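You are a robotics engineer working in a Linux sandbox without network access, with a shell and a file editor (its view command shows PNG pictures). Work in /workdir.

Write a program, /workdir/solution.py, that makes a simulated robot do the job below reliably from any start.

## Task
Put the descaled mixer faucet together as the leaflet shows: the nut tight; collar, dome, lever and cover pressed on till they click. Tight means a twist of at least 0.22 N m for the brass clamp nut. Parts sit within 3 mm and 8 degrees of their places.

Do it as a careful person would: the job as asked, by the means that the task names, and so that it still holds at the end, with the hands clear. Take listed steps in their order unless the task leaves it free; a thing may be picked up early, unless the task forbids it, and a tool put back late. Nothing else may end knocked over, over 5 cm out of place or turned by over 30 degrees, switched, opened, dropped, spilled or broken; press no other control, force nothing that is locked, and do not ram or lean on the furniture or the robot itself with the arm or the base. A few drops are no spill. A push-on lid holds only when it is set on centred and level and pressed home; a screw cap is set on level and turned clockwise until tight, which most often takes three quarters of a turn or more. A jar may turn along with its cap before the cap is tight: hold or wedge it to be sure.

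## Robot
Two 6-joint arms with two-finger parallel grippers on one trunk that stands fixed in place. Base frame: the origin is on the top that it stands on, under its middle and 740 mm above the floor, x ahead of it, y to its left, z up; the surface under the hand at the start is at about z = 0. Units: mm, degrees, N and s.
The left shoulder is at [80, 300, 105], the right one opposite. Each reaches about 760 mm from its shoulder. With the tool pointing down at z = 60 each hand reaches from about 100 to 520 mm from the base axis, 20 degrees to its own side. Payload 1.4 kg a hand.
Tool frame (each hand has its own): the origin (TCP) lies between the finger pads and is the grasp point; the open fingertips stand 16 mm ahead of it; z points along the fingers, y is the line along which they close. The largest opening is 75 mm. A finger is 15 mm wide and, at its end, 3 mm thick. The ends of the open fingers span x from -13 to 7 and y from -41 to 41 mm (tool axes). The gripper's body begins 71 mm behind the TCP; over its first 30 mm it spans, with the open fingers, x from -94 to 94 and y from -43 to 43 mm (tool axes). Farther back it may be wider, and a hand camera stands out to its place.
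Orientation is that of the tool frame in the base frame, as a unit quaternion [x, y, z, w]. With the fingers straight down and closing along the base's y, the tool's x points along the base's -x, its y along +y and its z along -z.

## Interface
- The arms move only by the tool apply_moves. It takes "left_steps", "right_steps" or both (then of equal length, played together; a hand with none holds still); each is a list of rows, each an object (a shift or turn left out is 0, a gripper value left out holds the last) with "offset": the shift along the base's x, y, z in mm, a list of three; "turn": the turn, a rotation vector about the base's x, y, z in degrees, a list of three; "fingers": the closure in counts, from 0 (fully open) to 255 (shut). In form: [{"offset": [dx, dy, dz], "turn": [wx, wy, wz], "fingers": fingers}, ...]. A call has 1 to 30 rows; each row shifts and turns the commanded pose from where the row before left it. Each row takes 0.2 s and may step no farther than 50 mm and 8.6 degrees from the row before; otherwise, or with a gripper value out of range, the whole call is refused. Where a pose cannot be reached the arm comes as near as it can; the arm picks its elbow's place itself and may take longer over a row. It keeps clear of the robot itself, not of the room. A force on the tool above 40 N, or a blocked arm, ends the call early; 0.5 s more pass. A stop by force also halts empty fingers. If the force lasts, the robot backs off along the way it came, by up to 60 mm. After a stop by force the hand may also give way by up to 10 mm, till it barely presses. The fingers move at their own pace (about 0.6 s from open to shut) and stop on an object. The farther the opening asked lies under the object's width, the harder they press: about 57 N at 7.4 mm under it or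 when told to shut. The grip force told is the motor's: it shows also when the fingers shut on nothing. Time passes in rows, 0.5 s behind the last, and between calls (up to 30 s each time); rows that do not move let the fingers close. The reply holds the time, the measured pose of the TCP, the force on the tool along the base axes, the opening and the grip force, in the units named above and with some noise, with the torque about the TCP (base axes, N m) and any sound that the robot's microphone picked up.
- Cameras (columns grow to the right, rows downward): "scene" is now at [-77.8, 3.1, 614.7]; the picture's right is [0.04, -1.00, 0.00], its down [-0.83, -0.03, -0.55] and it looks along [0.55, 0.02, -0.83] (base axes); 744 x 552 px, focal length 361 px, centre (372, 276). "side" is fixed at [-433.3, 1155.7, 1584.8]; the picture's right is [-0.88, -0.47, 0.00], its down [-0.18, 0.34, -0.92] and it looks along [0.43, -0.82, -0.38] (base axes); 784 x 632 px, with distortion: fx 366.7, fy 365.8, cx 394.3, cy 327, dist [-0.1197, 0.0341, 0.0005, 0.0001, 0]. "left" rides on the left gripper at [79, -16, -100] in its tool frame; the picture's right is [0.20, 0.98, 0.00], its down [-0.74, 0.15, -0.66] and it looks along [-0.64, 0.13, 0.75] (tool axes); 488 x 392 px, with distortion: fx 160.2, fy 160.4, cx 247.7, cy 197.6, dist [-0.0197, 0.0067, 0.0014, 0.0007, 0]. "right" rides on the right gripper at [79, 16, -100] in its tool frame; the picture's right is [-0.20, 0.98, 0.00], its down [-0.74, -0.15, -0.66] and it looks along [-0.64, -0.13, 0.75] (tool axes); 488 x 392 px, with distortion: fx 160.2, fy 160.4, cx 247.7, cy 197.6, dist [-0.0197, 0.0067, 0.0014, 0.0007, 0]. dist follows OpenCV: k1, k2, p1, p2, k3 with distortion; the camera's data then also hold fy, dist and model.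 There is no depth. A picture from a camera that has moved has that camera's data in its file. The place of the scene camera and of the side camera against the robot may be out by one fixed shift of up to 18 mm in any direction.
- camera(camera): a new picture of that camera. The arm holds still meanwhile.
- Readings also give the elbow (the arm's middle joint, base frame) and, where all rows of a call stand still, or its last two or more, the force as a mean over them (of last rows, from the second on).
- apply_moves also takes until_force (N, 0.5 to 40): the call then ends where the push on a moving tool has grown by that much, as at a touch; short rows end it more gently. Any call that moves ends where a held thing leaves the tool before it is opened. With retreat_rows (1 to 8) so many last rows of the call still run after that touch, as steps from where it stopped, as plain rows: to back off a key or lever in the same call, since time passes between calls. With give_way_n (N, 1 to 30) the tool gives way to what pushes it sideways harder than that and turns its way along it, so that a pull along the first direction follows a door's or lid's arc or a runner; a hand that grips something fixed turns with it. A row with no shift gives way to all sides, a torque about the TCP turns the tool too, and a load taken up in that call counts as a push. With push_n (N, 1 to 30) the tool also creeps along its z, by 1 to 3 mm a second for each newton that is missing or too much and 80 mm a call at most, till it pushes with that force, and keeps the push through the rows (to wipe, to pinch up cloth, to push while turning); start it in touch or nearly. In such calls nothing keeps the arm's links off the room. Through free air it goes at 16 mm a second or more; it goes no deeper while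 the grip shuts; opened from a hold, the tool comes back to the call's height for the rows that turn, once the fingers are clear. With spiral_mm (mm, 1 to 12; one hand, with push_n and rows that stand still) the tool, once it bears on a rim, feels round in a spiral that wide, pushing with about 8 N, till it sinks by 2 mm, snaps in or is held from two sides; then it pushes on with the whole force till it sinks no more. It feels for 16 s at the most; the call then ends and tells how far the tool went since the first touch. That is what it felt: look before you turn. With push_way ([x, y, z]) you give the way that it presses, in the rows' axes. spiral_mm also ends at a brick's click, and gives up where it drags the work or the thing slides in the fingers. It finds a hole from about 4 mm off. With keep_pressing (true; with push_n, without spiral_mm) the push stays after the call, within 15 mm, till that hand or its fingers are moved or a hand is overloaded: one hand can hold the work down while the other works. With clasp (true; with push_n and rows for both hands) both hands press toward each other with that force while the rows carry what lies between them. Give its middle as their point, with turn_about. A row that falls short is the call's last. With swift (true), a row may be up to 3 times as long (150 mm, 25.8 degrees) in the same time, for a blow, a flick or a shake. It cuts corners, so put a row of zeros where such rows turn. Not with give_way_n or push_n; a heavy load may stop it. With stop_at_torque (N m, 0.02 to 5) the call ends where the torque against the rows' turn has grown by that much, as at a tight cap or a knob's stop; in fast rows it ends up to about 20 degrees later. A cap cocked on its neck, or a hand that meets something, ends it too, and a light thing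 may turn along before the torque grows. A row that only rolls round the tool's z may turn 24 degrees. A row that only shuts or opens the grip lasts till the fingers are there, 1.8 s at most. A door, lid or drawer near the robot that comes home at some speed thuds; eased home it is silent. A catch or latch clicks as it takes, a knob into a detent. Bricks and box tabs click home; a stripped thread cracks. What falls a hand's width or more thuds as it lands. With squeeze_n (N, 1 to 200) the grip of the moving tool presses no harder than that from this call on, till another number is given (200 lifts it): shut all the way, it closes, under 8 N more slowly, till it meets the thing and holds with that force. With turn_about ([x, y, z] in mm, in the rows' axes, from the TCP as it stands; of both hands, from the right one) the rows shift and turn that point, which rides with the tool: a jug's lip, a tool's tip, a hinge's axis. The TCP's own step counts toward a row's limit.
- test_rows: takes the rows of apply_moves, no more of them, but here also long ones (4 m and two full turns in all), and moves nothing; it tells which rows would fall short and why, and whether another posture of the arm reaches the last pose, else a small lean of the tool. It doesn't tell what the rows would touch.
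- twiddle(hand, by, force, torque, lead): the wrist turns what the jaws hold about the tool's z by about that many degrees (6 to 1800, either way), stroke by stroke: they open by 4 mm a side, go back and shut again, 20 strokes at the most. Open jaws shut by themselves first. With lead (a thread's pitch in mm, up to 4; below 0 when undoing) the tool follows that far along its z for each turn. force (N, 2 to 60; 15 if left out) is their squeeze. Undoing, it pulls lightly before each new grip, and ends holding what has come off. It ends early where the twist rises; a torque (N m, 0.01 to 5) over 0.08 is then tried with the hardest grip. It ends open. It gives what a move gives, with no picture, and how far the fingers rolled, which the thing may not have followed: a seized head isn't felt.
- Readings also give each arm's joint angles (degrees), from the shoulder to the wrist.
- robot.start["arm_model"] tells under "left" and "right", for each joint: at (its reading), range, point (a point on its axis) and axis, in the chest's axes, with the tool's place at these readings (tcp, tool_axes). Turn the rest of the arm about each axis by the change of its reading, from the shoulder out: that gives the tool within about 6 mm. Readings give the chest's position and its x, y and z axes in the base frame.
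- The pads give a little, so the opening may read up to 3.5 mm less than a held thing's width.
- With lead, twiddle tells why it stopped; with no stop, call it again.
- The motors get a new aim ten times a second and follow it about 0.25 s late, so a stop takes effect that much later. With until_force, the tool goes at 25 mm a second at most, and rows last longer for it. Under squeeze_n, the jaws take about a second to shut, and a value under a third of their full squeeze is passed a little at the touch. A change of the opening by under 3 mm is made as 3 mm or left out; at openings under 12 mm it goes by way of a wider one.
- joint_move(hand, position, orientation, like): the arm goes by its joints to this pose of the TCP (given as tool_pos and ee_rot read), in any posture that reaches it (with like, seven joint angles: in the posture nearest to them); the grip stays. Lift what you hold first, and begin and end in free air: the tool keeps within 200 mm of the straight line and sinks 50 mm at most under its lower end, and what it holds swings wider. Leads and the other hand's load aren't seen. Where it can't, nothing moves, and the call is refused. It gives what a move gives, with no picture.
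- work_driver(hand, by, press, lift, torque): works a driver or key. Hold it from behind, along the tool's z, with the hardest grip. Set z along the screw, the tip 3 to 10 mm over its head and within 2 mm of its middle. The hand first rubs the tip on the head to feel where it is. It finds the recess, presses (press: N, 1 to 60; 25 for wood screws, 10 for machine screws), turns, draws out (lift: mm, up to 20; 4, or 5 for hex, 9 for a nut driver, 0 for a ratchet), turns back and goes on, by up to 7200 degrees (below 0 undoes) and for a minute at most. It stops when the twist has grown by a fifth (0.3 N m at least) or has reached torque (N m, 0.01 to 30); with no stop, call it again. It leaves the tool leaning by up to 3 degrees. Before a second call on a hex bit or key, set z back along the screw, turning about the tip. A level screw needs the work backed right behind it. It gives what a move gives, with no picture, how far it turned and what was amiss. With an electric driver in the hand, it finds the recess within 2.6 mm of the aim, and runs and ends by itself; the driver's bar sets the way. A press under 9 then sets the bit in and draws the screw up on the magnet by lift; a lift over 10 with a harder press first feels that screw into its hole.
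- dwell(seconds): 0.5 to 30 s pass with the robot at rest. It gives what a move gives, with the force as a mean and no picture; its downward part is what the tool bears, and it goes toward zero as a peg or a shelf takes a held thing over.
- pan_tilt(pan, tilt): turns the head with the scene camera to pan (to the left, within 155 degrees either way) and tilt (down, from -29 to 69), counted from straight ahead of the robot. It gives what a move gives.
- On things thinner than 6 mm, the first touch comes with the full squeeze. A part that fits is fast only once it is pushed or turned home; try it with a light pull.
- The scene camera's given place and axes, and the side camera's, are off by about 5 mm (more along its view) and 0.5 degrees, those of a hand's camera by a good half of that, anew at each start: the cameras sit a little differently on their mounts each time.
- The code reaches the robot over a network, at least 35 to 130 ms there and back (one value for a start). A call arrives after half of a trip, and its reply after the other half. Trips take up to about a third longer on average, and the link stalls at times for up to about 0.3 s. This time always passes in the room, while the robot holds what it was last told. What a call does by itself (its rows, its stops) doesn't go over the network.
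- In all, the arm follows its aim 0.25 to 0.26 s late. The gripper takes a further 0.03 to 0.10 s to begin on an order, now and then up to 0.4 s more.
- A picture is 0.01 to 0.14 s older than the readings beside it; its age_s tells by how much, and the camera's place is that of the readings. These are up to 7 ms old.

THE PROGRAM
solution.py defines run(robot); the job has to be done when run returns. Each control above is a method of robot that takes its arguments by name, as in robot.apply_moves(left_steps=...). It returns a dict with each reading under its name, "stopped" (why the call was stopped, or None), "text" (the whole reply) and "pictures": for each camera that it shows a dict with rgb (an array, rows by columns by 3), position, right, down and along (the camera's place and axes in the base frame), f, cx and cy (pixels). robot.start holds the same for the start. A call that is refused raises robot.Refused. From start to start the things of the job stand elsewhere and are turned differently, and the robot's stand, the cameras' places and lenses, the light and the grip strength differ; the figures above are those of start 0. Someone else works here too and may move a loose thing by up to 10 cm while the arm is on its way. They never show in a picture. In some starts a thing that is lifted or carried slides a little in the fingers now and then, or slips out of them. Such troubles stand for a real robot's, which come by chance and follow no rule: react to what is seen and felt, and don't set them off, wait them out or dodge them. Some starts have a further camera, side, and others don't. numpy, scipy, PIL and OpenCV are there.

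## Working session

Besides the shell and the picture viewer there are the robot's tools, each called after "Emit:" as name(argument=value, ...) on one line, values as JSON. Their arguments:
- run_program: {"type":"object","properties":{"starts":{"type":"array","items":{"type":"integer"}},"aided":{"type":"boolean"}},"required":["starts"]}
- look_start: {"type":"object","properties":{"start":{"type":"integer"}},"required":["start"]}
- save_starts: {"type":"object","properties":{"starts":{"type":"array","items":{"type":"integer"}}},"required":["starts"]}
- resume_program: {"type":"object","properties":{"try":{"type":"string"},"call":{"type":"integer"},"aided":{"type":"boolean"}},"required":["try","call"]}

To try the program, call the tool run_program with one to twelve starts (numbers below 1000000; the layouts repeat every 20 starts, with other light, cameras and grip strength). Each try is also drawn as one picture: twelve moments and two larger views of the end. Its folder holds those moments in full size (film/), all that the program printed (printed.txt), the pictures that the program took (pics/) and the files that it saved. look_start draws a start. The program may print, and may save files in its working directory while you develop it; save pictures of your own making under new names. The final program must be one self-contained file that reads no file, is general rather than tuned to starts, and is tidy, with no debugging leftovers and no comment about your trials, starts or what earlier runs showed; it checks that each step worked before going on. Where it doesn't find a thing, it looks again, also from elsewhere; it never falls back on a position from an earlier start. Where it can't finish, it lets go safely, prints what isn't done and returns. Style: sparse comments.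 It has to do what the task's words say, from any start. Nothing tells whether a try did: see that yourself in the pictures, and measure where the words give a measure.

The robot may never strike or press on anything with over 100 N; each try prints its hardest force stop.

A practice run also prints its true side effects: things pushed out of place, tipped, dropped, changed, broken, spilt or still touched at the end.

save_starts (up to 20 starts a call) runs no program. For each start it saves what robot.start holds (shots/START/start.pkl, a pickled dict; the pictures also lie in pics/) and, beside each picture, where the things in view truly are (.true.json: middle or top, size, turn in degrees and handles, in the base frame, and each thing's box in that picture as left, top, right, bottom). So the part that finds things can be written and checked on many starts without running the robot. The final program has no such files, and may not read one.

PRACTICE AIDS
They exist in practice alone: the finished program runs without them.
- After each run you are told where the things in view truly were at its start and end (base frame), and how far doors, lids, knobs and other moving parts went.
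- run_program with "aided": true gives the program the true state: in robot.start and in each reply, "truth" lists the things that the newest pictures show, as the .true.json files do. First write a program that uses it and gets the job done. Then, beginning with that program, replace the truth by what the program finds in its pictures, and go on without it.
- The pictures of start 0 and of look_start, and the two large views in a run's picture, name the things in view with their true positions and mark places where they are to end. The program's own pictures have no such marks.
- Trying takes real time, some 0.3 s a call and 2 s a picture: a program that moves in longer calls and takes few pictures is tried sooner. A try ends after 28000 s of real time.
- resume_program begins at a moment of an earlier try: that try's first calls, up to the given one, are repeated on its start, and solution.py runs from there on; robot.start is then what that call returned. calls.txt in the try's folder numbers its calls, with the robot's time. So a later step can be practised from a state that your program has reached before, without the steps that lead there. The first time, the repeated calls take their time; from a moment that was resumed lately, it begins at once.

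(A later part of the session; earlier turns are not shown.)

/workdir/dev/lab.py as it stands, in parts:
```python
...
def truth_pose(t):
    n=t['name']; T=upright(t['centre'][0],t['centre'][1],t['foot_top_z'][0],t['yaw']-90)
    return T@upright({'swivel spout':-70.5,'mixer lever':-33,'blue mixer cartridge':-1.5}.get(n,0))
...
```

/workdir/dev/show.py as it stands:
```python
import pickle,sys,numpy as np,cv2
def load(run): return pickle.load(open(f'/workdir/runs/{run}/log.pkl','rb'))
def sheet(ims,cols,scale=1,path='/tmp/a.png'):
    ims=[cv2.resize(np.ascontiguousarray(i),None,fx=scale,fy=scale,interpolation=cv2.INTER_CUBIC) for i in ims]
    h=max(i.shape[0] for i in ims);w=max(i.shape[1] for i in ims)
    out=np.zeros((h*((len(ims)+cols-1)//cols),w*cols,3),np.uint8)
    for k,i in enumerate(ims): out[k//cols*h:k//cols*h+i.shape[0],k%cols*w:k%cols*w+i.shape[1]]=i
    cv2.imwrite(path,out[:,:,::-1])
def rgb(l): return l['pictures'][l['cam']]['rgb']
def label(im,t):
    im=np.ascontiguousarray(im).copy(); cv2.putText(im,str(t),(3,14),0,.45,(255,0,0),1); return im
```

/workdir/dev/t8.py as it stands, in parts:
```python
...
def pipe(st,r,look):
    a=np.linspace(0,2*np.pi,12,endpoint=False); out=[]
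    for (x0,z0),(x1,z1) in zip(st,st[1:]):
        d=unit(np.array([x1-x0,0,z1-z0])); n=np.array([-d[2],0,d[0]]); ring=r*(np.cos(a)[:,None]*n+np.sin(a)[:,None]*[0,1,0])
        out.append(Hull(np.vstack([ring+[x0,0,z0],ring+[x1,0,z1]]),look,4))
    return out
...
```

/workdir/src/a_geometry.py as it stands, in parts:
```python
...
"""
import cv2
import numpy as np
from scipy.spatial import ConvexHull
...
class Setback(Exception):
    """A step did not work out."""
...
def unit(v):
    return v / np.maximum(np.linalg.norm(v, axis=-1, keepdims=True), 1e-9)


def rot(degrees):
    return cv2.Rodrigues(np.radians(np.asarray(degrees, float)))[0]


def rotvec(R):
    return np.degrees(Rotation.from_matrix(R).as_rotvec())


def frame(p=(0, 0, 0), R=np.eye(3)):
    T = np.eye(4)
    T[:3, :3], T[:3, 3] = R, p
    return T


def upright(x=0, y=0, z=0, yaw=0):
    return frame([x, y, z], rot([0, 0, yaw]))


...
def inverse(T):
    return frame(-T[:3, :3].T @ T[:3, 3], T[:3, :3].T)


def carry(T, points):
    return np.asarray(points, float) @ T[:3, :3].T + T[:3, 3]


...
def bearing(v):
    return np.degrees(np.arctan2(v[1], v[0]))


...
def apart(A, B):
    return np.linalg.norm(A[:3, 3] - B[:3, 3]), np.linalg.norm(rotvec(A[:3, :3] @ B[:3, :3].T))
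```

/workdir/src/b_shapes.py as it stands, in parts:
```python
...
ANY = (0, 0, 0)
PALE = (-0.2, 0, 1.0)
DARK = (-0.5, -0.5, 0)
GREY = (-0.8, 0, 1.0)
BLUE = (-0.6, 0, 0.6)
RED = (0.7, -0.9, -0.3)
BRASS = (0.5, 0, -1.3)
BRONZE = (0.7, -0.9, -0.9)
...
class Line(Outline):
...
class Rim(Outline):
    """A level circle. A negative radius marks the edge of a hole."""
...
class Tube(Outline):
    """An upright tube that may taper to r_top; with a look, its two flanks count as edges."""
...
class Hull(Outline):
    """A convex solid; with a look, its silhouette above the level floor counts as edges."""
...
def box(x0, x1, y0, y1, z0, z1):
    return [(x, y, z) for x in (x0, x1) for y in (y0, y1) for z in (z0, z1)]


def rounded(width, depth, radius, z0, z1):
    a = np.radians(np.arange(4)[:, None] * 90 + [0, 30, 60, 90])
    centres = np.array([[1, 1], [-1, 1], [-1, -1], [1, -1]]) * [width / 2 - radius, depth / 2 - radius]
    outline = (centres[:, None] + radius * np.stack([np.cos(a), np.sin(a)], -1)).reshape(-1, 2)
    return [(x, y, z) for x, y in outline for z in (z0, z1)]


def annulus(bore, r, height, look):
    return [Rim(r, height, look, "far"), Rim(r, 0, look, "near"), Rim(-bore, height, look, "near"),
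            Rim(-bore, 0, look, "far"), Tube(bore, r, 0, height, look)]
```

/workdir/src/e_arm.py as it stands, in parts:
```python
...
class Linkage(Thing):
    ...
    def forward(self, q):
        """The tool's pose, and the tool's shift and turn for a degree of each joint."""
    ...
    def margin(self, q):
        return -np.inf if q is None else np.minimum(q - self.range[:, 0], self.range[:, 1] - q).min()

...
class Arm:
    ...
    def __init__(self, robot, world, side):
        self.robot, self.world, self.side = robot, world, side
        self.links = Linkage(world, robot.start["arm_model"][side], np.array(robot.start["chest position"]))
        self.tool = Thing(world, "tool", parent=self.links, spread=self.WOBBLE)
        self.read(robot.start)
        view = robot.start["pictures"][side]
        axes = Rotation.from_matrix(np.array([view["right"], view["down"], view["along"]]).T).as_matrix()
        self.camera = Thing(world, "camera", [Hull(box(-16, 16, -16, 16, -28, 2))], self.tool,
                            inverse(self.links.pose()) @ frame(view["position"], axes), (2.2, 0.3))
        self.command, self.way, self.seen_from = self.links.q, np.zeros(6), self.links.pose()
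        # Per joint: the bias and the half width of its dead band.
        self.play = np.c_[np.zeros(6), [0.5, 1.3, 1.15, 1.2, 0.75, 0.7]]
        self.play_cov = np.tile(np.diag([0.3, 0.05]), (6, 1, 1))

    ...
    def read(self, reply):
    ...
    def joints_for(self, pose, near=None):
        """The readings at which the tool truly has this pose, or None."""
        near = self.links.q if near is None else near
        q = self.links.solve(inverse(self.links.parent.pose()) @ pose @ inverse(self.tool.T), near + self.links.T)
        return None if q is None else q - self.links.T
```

View /tmp/a.png

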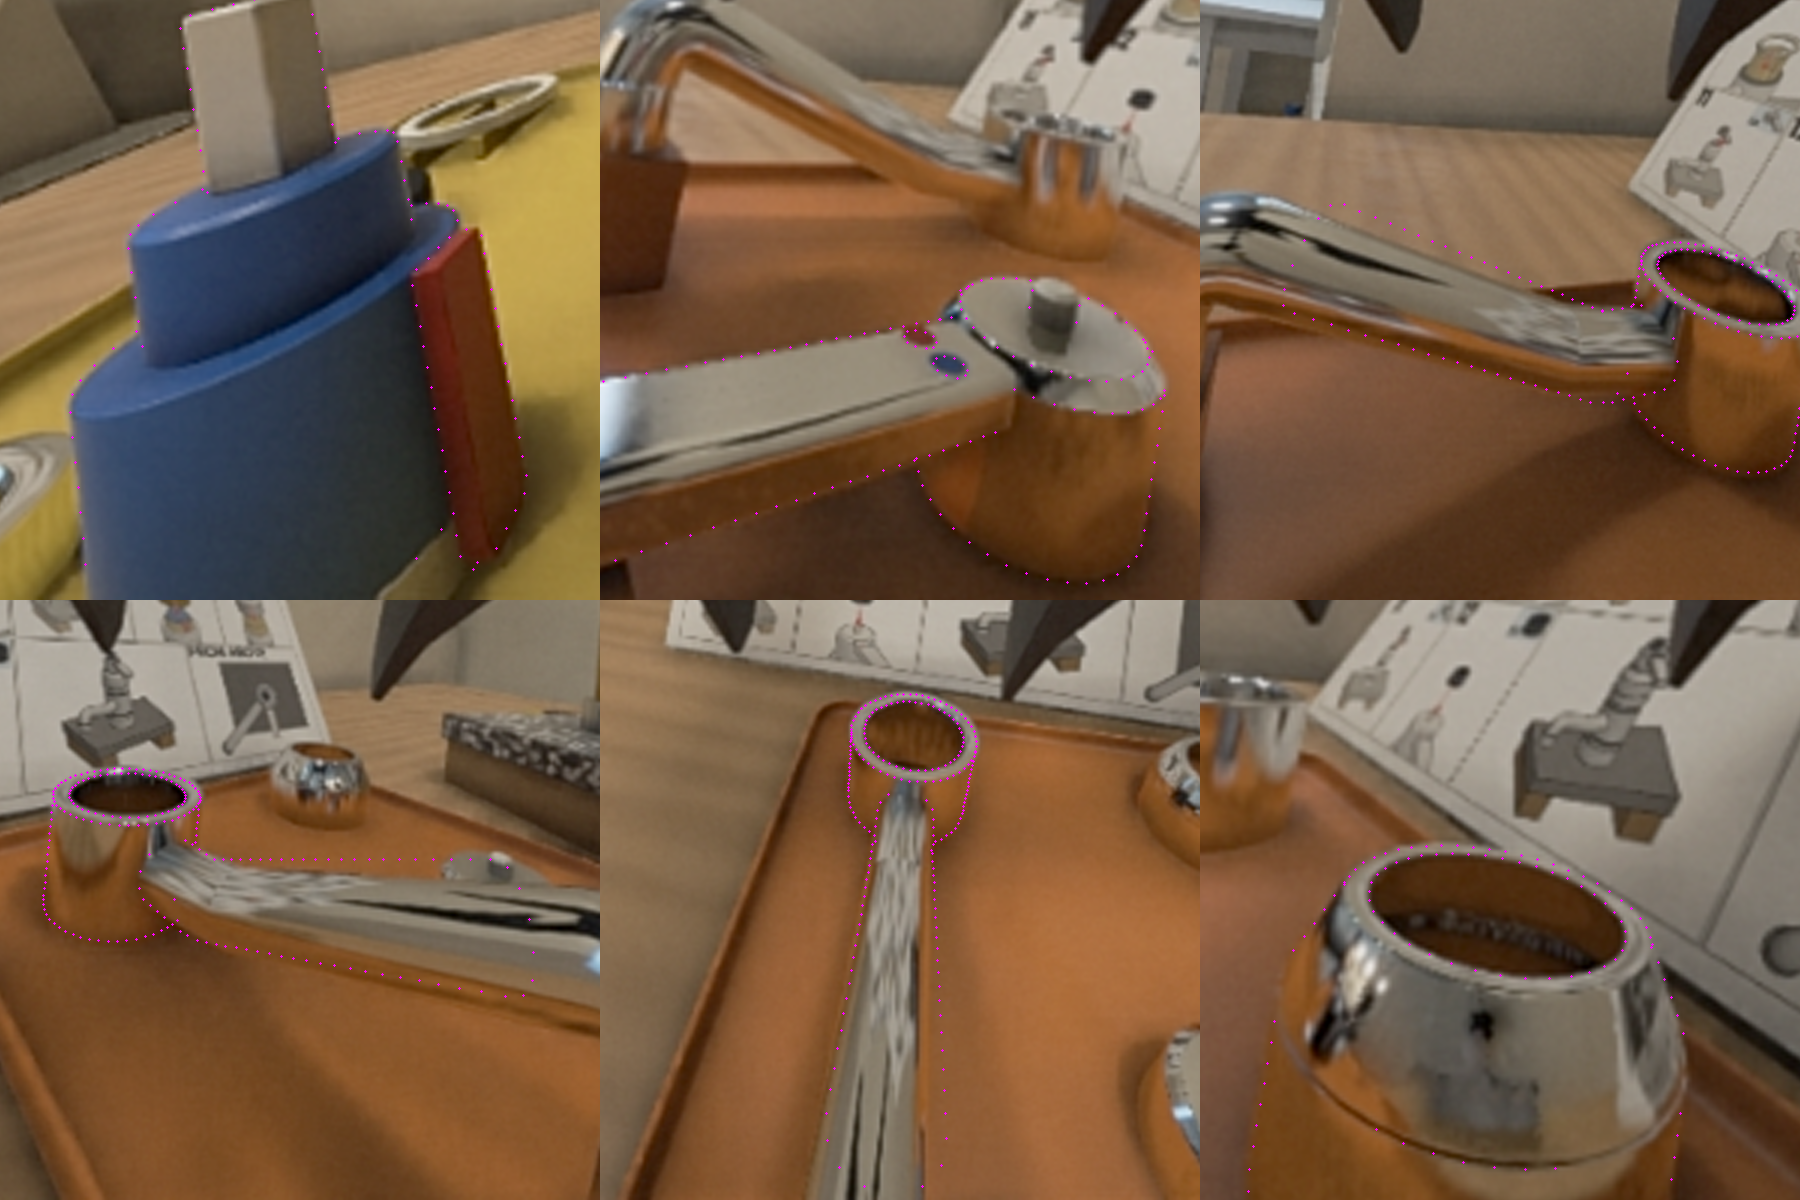

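```bash
cd /workdir/src
cat > c_parts.py <<'E'
# ---------------------------------------------------------------- the faucet
# Each part's frame lies at the middle of its foot, with x toward its slot, rib, nozzle or handle.
# The level faces of chrome look grey on a tray; elsewhere they may mirror anything.

POST_TOP = 159.0


def body_shape(_=None):
    slot = [Line((19.9, s * 5.1, 127), (19.9, s * 5.1, 157), (0, -s, 0), (0.6, 0.4, 0)) for s in (1, -1)]
    return slot + [Hull(box(-70, 70, -100, 100, 35, 52.2), GREY, 7, floor=40), Hull(box(-68, 68, -98, 98, 0, 35)),
                   Tube(0, 27.9, 52, 76), Rim(27.9, 75.7, ANY), Tube(0, 20.5, 76, 125, BRASS),
                   Tube(18, 20.5, 125, 158.5, BRASS), Rim(20.2, 158.7, BRASS, "far"), Rim(-18, 159, ANY)]


def glide_shape(_=None):
    return annulus(22.1, 26.5, 5, PALE)


def seal_shape(_=None):
    return annulus(22.1, 26.5, 5, DARK)


def spout_shape(level=ANY):
    return [Tube(21.5, 26.5, 0, 37.7, ANY), Rim(26.5, 37.6, level), Rim(-21.3, 37.6, level), Rim(26.5, 0, ANY, "near"),
            pipe((26, 20), (44, 20), 10, ANY), pipe((44, 20), (128, 50), 10, ANY), pipe((128, 50), (158, 60), 11),
            pipe((156, 30), (156, 62), 12)]


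def collar_shape(level=ANY):
    return [Tube(21.5, 27.5, 0, 12, ANY), Rim(27.5, 12, level), Rim(-21.2, 12, level), Rim(27.5, 0, ANY, "near")]


def cartridge_shape(_=None):
    return [Tube(0, 17.3, 0, 7.7), Tube(0, 17.3, 7.7, 37, BLUE), Rim(17.3, 7.7, BLUE, "near"), Rim(17.3, 0, PALE, "near"),
            Rim(17.1, 36.9, BLUE, "far"), Tube(0, 12.3, 37, 50.2, BLUE), Rim(12.1, 50.1, BLUE, "far"),
            Hull(box(-4.2, 4.2, -4.2, 4.2, 50, 72.8), (-0.2, 0, 0.7), floor=51), Hull(box(16.8, 20.4, -4.4, 4.4, 2, 36), RED)]


def nut_shape(_=None):
    return [Tube(13.2, 24, 0, 19.4, BRONZE), Rim(24, 0, BRONZE, "near"), Rim(23.8, 19.4, BRONZE, "far"),
            Tube(13.2, 18, 19.4, 28), Rim(-13.2, 28.1, ANY)]


def dome_shape(level=ANY):
    return [Tube(18, 27.5, 0, 21, ANY), Tube(18, 27.7, 21, 33.8, ANY, 21.2), Rim(21.2, 33.8, level, "far"),
            Rim(-18, 34, level), Rim(27.6, 21, level, "near"), Rim(27.5, 0, ANY, "near")]


def lever_shape(level=ANY):
    return [Tube(0, 19, 0, 23.2, ANY), Tube(0, 19, 23.2, 26.2, None, 16), Rim(16, 26.2, level, "far"), Rim(19, 0, ANY, "near"),
            Rim(19, 23.2, level, "near"), Tube(0, 3.8, 26.2, 32, DARK), Hull(box(17, 85, -7.9, 7.9, 17.4, 25.5), level),
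            Rim(2.5, 25.6, RED, at=(25.9, -3.6)), Rim(2.5, 25.6, BLUE, at=(25.9, 3.6))]


def cover_shape(_=None):
    return [Tube(0, 10.9, 0, 9.8, DARK), Rim(10.8, 9.8, DARK, "far"), Rim(10.9, 0, DARK, "near")]


def tray_shape(look):
    return [Hull(rounded(270, 240, 18, 10.9, 11), look, 9, swell=-1)]


# lies: height of its foot on the tray; width, hold: where the pads take it; squeeze: how hard;
# meets, seat: height of its foot where it first meets the faucet and where it ends;
# turn: its direction from the faucet's front, if that matters; fix: how it is made fast.
Kind = namedtuple("Kind", "name shape tray lies width hold squeeze meets seat turn fix")
STEPS = [
    Kind("white glide ring", glide_shape, "yellow", 12, 53, 2.5, 8, POST_TOP, 76, None, "drop"),
    Kind("black seal ring", seal_shape, "yellow", 12, 53, 2.5, 3, POST_TOP, 81, None, "drop"),
    Kind("spout", spout_shape, "orange", 4, 53, 17, 200, POST_TOP, 86, -45, "rest"),
    Kind("black seal ring", seal_shape, "yellow", 12, 53, 2.5, 3, POST_TOP, 124, None, "drop"),
    Kind("white glide ring", glide_shape, "yellow", 12, 53, 2.5, 8, POST_TOP, 129, None, "drop"),
    Kind("collar", collar_shape, "yellow", 4, 55, 10, 200, POST_TOP, 134, None, "click"),
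    Kind("cartridge", cartridge_shape, "yellow", 4, 24.6, 46.5, 30, POST_TOP, 125, 0, "rest"),
    Kind("nut", nut_shape, "yellow", 4, 48, 11, 200, POST_TOP, 147, None, "screw"),
    Kind("dome", dome_shape, "orange", 4, 55, 11.5, 200, 166, 146, None, "click"),
    Kind("lever", lever_shape, "orange", 4, 38, 11.5, 200, 198, 182, 0, "click"),
    Kind("cover", cover_shape, "orange", 4, 22, 9.5, 200, 214, 208, None, "click"),
]

# Cross-sections of a finger in the tool frame: z, x from, x to, thickness.
FINGERTIP = [(14.5, -5.15, 5.7, 2.8), (-4, -20.9, 6.2, 5.85)]
FINGER = [(15.5, -4.5, 5.7, 2.5), (-4, -21, 6.2, 6), (-52, -60, 10, 25), (-71, -72, 12, 20)]
PAD = np.array([0.0, 0.0, 10.0])


def finger(sections, y, **options):
    return Hull([(x, y + np.sign(y) * d, z) for z, x0, x1, depth in sections for x in (x0, x1) for d in (0, depth)], **options)


E
python - <<'E'
s=open('a_geometry.py').read()
s=s.replace('import cv2\n','from collections import namedtuple\n\nimport cv2\n')
open('a_geometry.py','w').write(s)
s=open('b_shapes.py').read()
s=s.replace('def annulus(','''def pipe(start, end, r, look=None):
    """A round bar between two points (x, z)."""
    ends = np.array([[x, 0.0, z] for x, z in (start, end)])
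    a = np.linspace(0, 2 * np.pi, 16, endpoint=False)[:, None]
    ring = r * (np.cos(a) * np.cross(unit(ends[1] - ends[0]), [0, 1, 0]) + np.sin(a) * [0, 1, 0])
    return Hull((ends[:, None] + ring).reshape(-1, 3), look, 4)


def lattice(x0, x1, y0, y1, z0, z1, pitch=14):
    spans = [np.linspace(a, b, int(np.ceil(abs(b - a) / pitch)) + 1) for a, b in ((x0, x1), (y0, y1), (z0, z1))]
    return np.stack(np.meshgrid(*spans), -1).reshape(-1, 3)


def annulus(''')
open('b_shapes.py','w').write(s)
E
cat >> e_arm.py <<'E'
    def pose(self):
        return self.tool.pose()

    def radial(self, p):
        return bearing(np.asarray(p)[:2] - self.links.points[0, :2])

    def room(self, *poses):
        """The least distance of a joint from its stop, over these poses."""
        margins = []
        for pose in poses:
            start = self.links.rest + [self.radial(pose[:3, 3]), 0, 0, -20, 0, 0]
            margins.append(self.links.margin(self.joints_for(pose, start)))
        return min(margins)

    def bulk(self, opening):
        """Points in the tool frame that fill the fingers, and the rest of the hand."""
        sections = np.array(FINGER)[::-1]
        fingers = []
        for z in np.linspace(15.5, -71, 9):
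            x0, x1, depth = (np.interp(z, sections[:, 0], sections[:, k]) for k in (1, 2, 3))
            fingers += [lattice(x0, x1, s * opening / 2, s * (opening / 2 + depth), z, z) for s in (1, -1)]
        camera = carry(self.camera.T, lattice(-15, 15, -15, 15, -28, 2))
        stalk = np.linspace(self.camera.T[:3, 3], [-15, 0, -140], 9)
        return np.vstack(fingers), np.vstack([lattice(-88, 10, -46, 46, -101, -70), lattice(-76, -14, -31, 31, -200, -101), camera, stalk])

    def rows(self, commands):
        rows, before = [], self.links.forward(self.command)[0]
        for q in commands:
            T = self.links.forward(q)[0]
            rows.append((T[:3, 3] - before[:3, 3], rotvec(T[:3, :3] @ before[:3, :3].T)))
            before = T
        return rows

    def would_reach(self, poses):
        path = [self.links.q]
        for pose in poses:
            path.append(self.joints_for(pose, self.links.rest + [self.radial(pose[:3, 3]), 0, 0, -20, 0, 0]))
        rows = [{"offset": list(shift), "turn": list(turn)} for shift, turn in self.rows(path[1:])]
        return "every row is in reach" in self.robot.test_rows(**{self.side + "_steps": rows})["text"]

    def send(self, rows, **options):
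        """Plays the rows. Gives whether they ran to their end."""
        for first in range(0, len(rows), 30):
            self.read(self.robot.apply_moves(**{self.side + "_steps": rows[first:first + 30]}, **options))
            self.heard += self.reply["text"].lower().count("click")
            if self.reply["stopped"]:
                return False
        return True

    def command_joints(self, commands, rest=3):
        rows = []
        for shift, turn in self.rows(commands):
            n = int(max(np.linalg.norm(shift) / 49, np.linalg.norm(turn) / 8.5)) + 1
            rows += [{"offset": list(shift / n), "turn": list(turn / n)}] * n
        finished = self.send(rows + [{}] * rest)
        self.command = np.array(commands[-1])
        if not finished:
            self.rebase()
        return finished

    def rebase(self):
        """Sets the command to the present pose, where it is no longer known."""
        self.read(self.robot.joint_move(hand=self.side, position=self.reply[self.side + "_tool_pos"],
                                        orientation=self.reply[self.side + "_ee_rot"]))
        self.command, self.way = self.links.q, np.zeros(6)
        self.play[:, 0] = 0
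        self.play_cov[:, 0, 0] += 1

    def follow(self, path, free=True, rest=3):
        """Takes the joints along the path, leading each by its dead band. Free moves teach the bands."""
        at, command, commands = self.links.q.copy(), self.command, []
        moved, travel = np.zeros(6, bool), abs(path[-1] - self.links.q).max()
        for q in path:
            moving = abs(q - at) > 0.06
            self.way, at = np.where(moving, np.sign(q - at), self.way), np.where(moving, q, at)
            command = np.where(moving, q + self.play[:, 0] + self.way * self.play[:, 1], command)
            commands.append(np.clip(command, *(self.links.range + [0.3, -0.3]).T))
            moved |= moving
        if not self.command_joints(commands, rest) or not free:
            return
        self.play_cov[:, 0, 0] += 0.003 + min(0.2, (travel / 60) ** 2)
        self.play_cov[:, 1, 1] += 0.001 + min(0.05, (travel / 150) ** 2)
        if abs(at - self.links.q).max() > 6:
            self.rebase()
            return
        for j in np.flatnonzero(moved):
            h, cov = np.array([1, self.way[j]]), self.play_cov[j]
            gain = cov @ h / (h @ cov @ h + 0.03)
            self.play[j] = np.clip(self.play[j] + gain * (at[j] - self.links.q[j]), [-5, 0.2], [5, 2.5])
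            cov -= np.outer(gain, h @ cov)

    def line(self, poses, step):
        """Joint readings along straight lines through the poses."""
        path, start = [self.links.q], self.pose()
        for end in poses:
            distance, angle = apart(start, end)
            turn = rotvec(end[:3, :3] @ start[:3, :3].T)
            for k in np.linspace(0, 1, int(max(distance / step, angle / min(6, step / 2))) + 2)[1:]:
                between = frame(start[:3, 3] + k * (end[:3, 3] - start[:3, 3]), rot(k * turn) @ start[:3, :3])
                path.append(self.joints_for(between, path[-1]))
                if path[-1] is None:
                    raise Setback(f"the {self.side} hand can't get there")
            start = end
        return path[1:]

    def move(self, *poses, step=28, **options):
        self.follow(self.line(poses, step), **options)

    def settle(self, pose, within=0.6, step=8):
        for _ in range(4):
            self.move(pose, step=step)
            if np.linalg.norm(carry(self.pose(), PAD) - carry(pose, PAD)) < within:
                break

    def grip(self, opening, squeeze=200):
        self.send([{"fingers": float(np.clip(255 * (1 - opening / 75), 0, 255))}], squeeze_n=squeeze)


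E
python - <<'E'
s=open('/workdir/src/e_arm.py').read()
s=s.replace("""        return None if q is None else q - self.links.T


    def pose""","""        return None if q is None else q - self.links.T

    def pose""")
s=s.replace("        self.command, self.way, self.seen_from = self.links.q, np.zeros(6), self.links.pose()\n","        self.command, self.way, self.seen_from, self.heard = self.links.q, np.zeros(6), self.links.pose(), 0\n")
open('/workdir/src/e_arm.py','w').write(s)
E
grep -h -i -m3 "short\|reach" ../runs/006_start8/calls.txt ../runs/007_start10/out.txt | cut -c1-400 | head -6
cd ../dev; cat >> lab.py <<'E'
def layout(k):
    out={}
    for f in sorted(glob.glob(f'/workdir/shots/{k}/pics/*.true.json')):
        for t in json.load(open(f))['things']: out[t['name'],tuple(t['centre'])]=t
    return list(out.values())
E
cat > t9.py <<'E'
from lab import *
for k in range(20):
    T={t['name']:truth_pose(t) for t in layout(k)}
    B=T['faucet body']; S=inverse(B@upright(yaw=-45))
    print(k,len(layout(k)),*[f"{n[:11]} {carry(S,T[n][:3,3])[:2].round()}" for n in('grey screw cover','mixer lever','chrome dome') if n in T], 'leaflet',inverse(T['faucet leaflet']).dot([*T['chrome dome'][:3,3],1])[:2].round() if 'faucet leaflet' in T and 'chrome dome' in T else '')
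E
python t9.py
```

```text
15 10 0 {'stopped': None, 'right hand would fall short': "row 4, 5, 6, 7, 8 (row 4: the arm would meet the robot's body; short by 6.0 mm and 0.0 degrees; no clear posture reaches the last pose from here)", 'pictures': {}} right hand would fall short: row 4, 5, 6, 7, 8 (row 4: the arm would meet the robot's body; short by 6.0 mm and 0.0 degrees; no clear posture reaches the last pose from here)
15 10 40  right hand would fall short: row 6, 7, 8 (row 6: the arm would meet the robot's body; short by 7.0 mm and 0.0 degrees; no clear posture reaches the last pose from here; it does with the tool turned by [2.0, 30.0, 4.0] degrees about the base axes)
15 10 70  right hand would fall short: row 7, 8 (row 7: the arm would meet the robot's body; short by 8.0 mm and 0.0 degrees; no clear posture reaches the last pose from here; it does with the tool turned by [-13.0, 27.0, 4.0] degrees about the base axes)
0 15 grey screw  [190.  -8.] mixer lever [227. -89.] chrome dome [ 147. -177.] leaflet [169.  99.]
1 15 mixer lever [ 171. -164.] chrome dome [  55. -190.] leaflet [170.  72.]
2 16 grey screw  [191. -69.] mixer lever [ 172. -157.] chrome dome [  55. -179.] leaflet [180.  73.]
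3 15 grey screw  [191. -64.] mixer lever [ 199. -152.] chrome dome [  93. -208.] leaflet [164.  54.]
4 16 grey screw  [ 180. -108.] mixer lever [ 168. -196.] chrome dome [  53. -227.] leaflet [163. 114.]
5 13 mixer lever [231. -80.] chrome dome [ 133. -147.] leaflet [179. 104.]
6 14 mixer lever [ 223. -152.] chrome dome [ 117. -207.] leaflet [185. 113.]
7 16 grey screw  [193. -47.] mixer lever [ 214. -134.] chrome dome [ 118. -204.] leaflet [163.  78.]
8 14 mixer lever [ 112. -213.] chrome dome [  -7. -216.] leaflet [166.  79.]
9 16 mixer lever [238. -82.] chrome dome [ 157. -168.] leaflet [178.  93.]
10 14 mixer lever [ 193. -176.] chrome dome [  80. -212.] leaflet [164.  75.]
11 14 mixer lever [ 114. -211.] chrome dome [  -4. -221.] leaflet [167.  51.]
12 15 grey screw  [217. -84.] mixer lever [ 203. -172.] chrome dome [  87. -200.] leaflet [161. 102.]
13 16 grey screw  [203.  18.] mixer lever [235. -65.] chrome dome [ 149. -147.] leaflet [159.  96.]
14 15 grey screw  [202. -31.] mixer lever [ 228. -117.] chrome dome [ 137. -193.] leaflet [163.  72.]
15 14 mixer lever [ 131. -206.] chrome dome [  13. -217.] leaflet [176.  92.]
16 15 grey screw  [ 169. -101.] mixer lever [ 156. -189.] chrome dome [  40. -217.] leaflet [167.  86.]
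17 15 mixer lever [ 164. -171.] chrome dome [  50. -205.] leaflet [173.  62.]
18 16 grey screw  [212. -14.] mixer lever [ 232. -101.] chrome dome [ 135. -171.] leaflet [177.  81.]
19 14 mixer lever [ 178. -168.] chrome dome [  65. -204.] leaflet [168.  78.]
```

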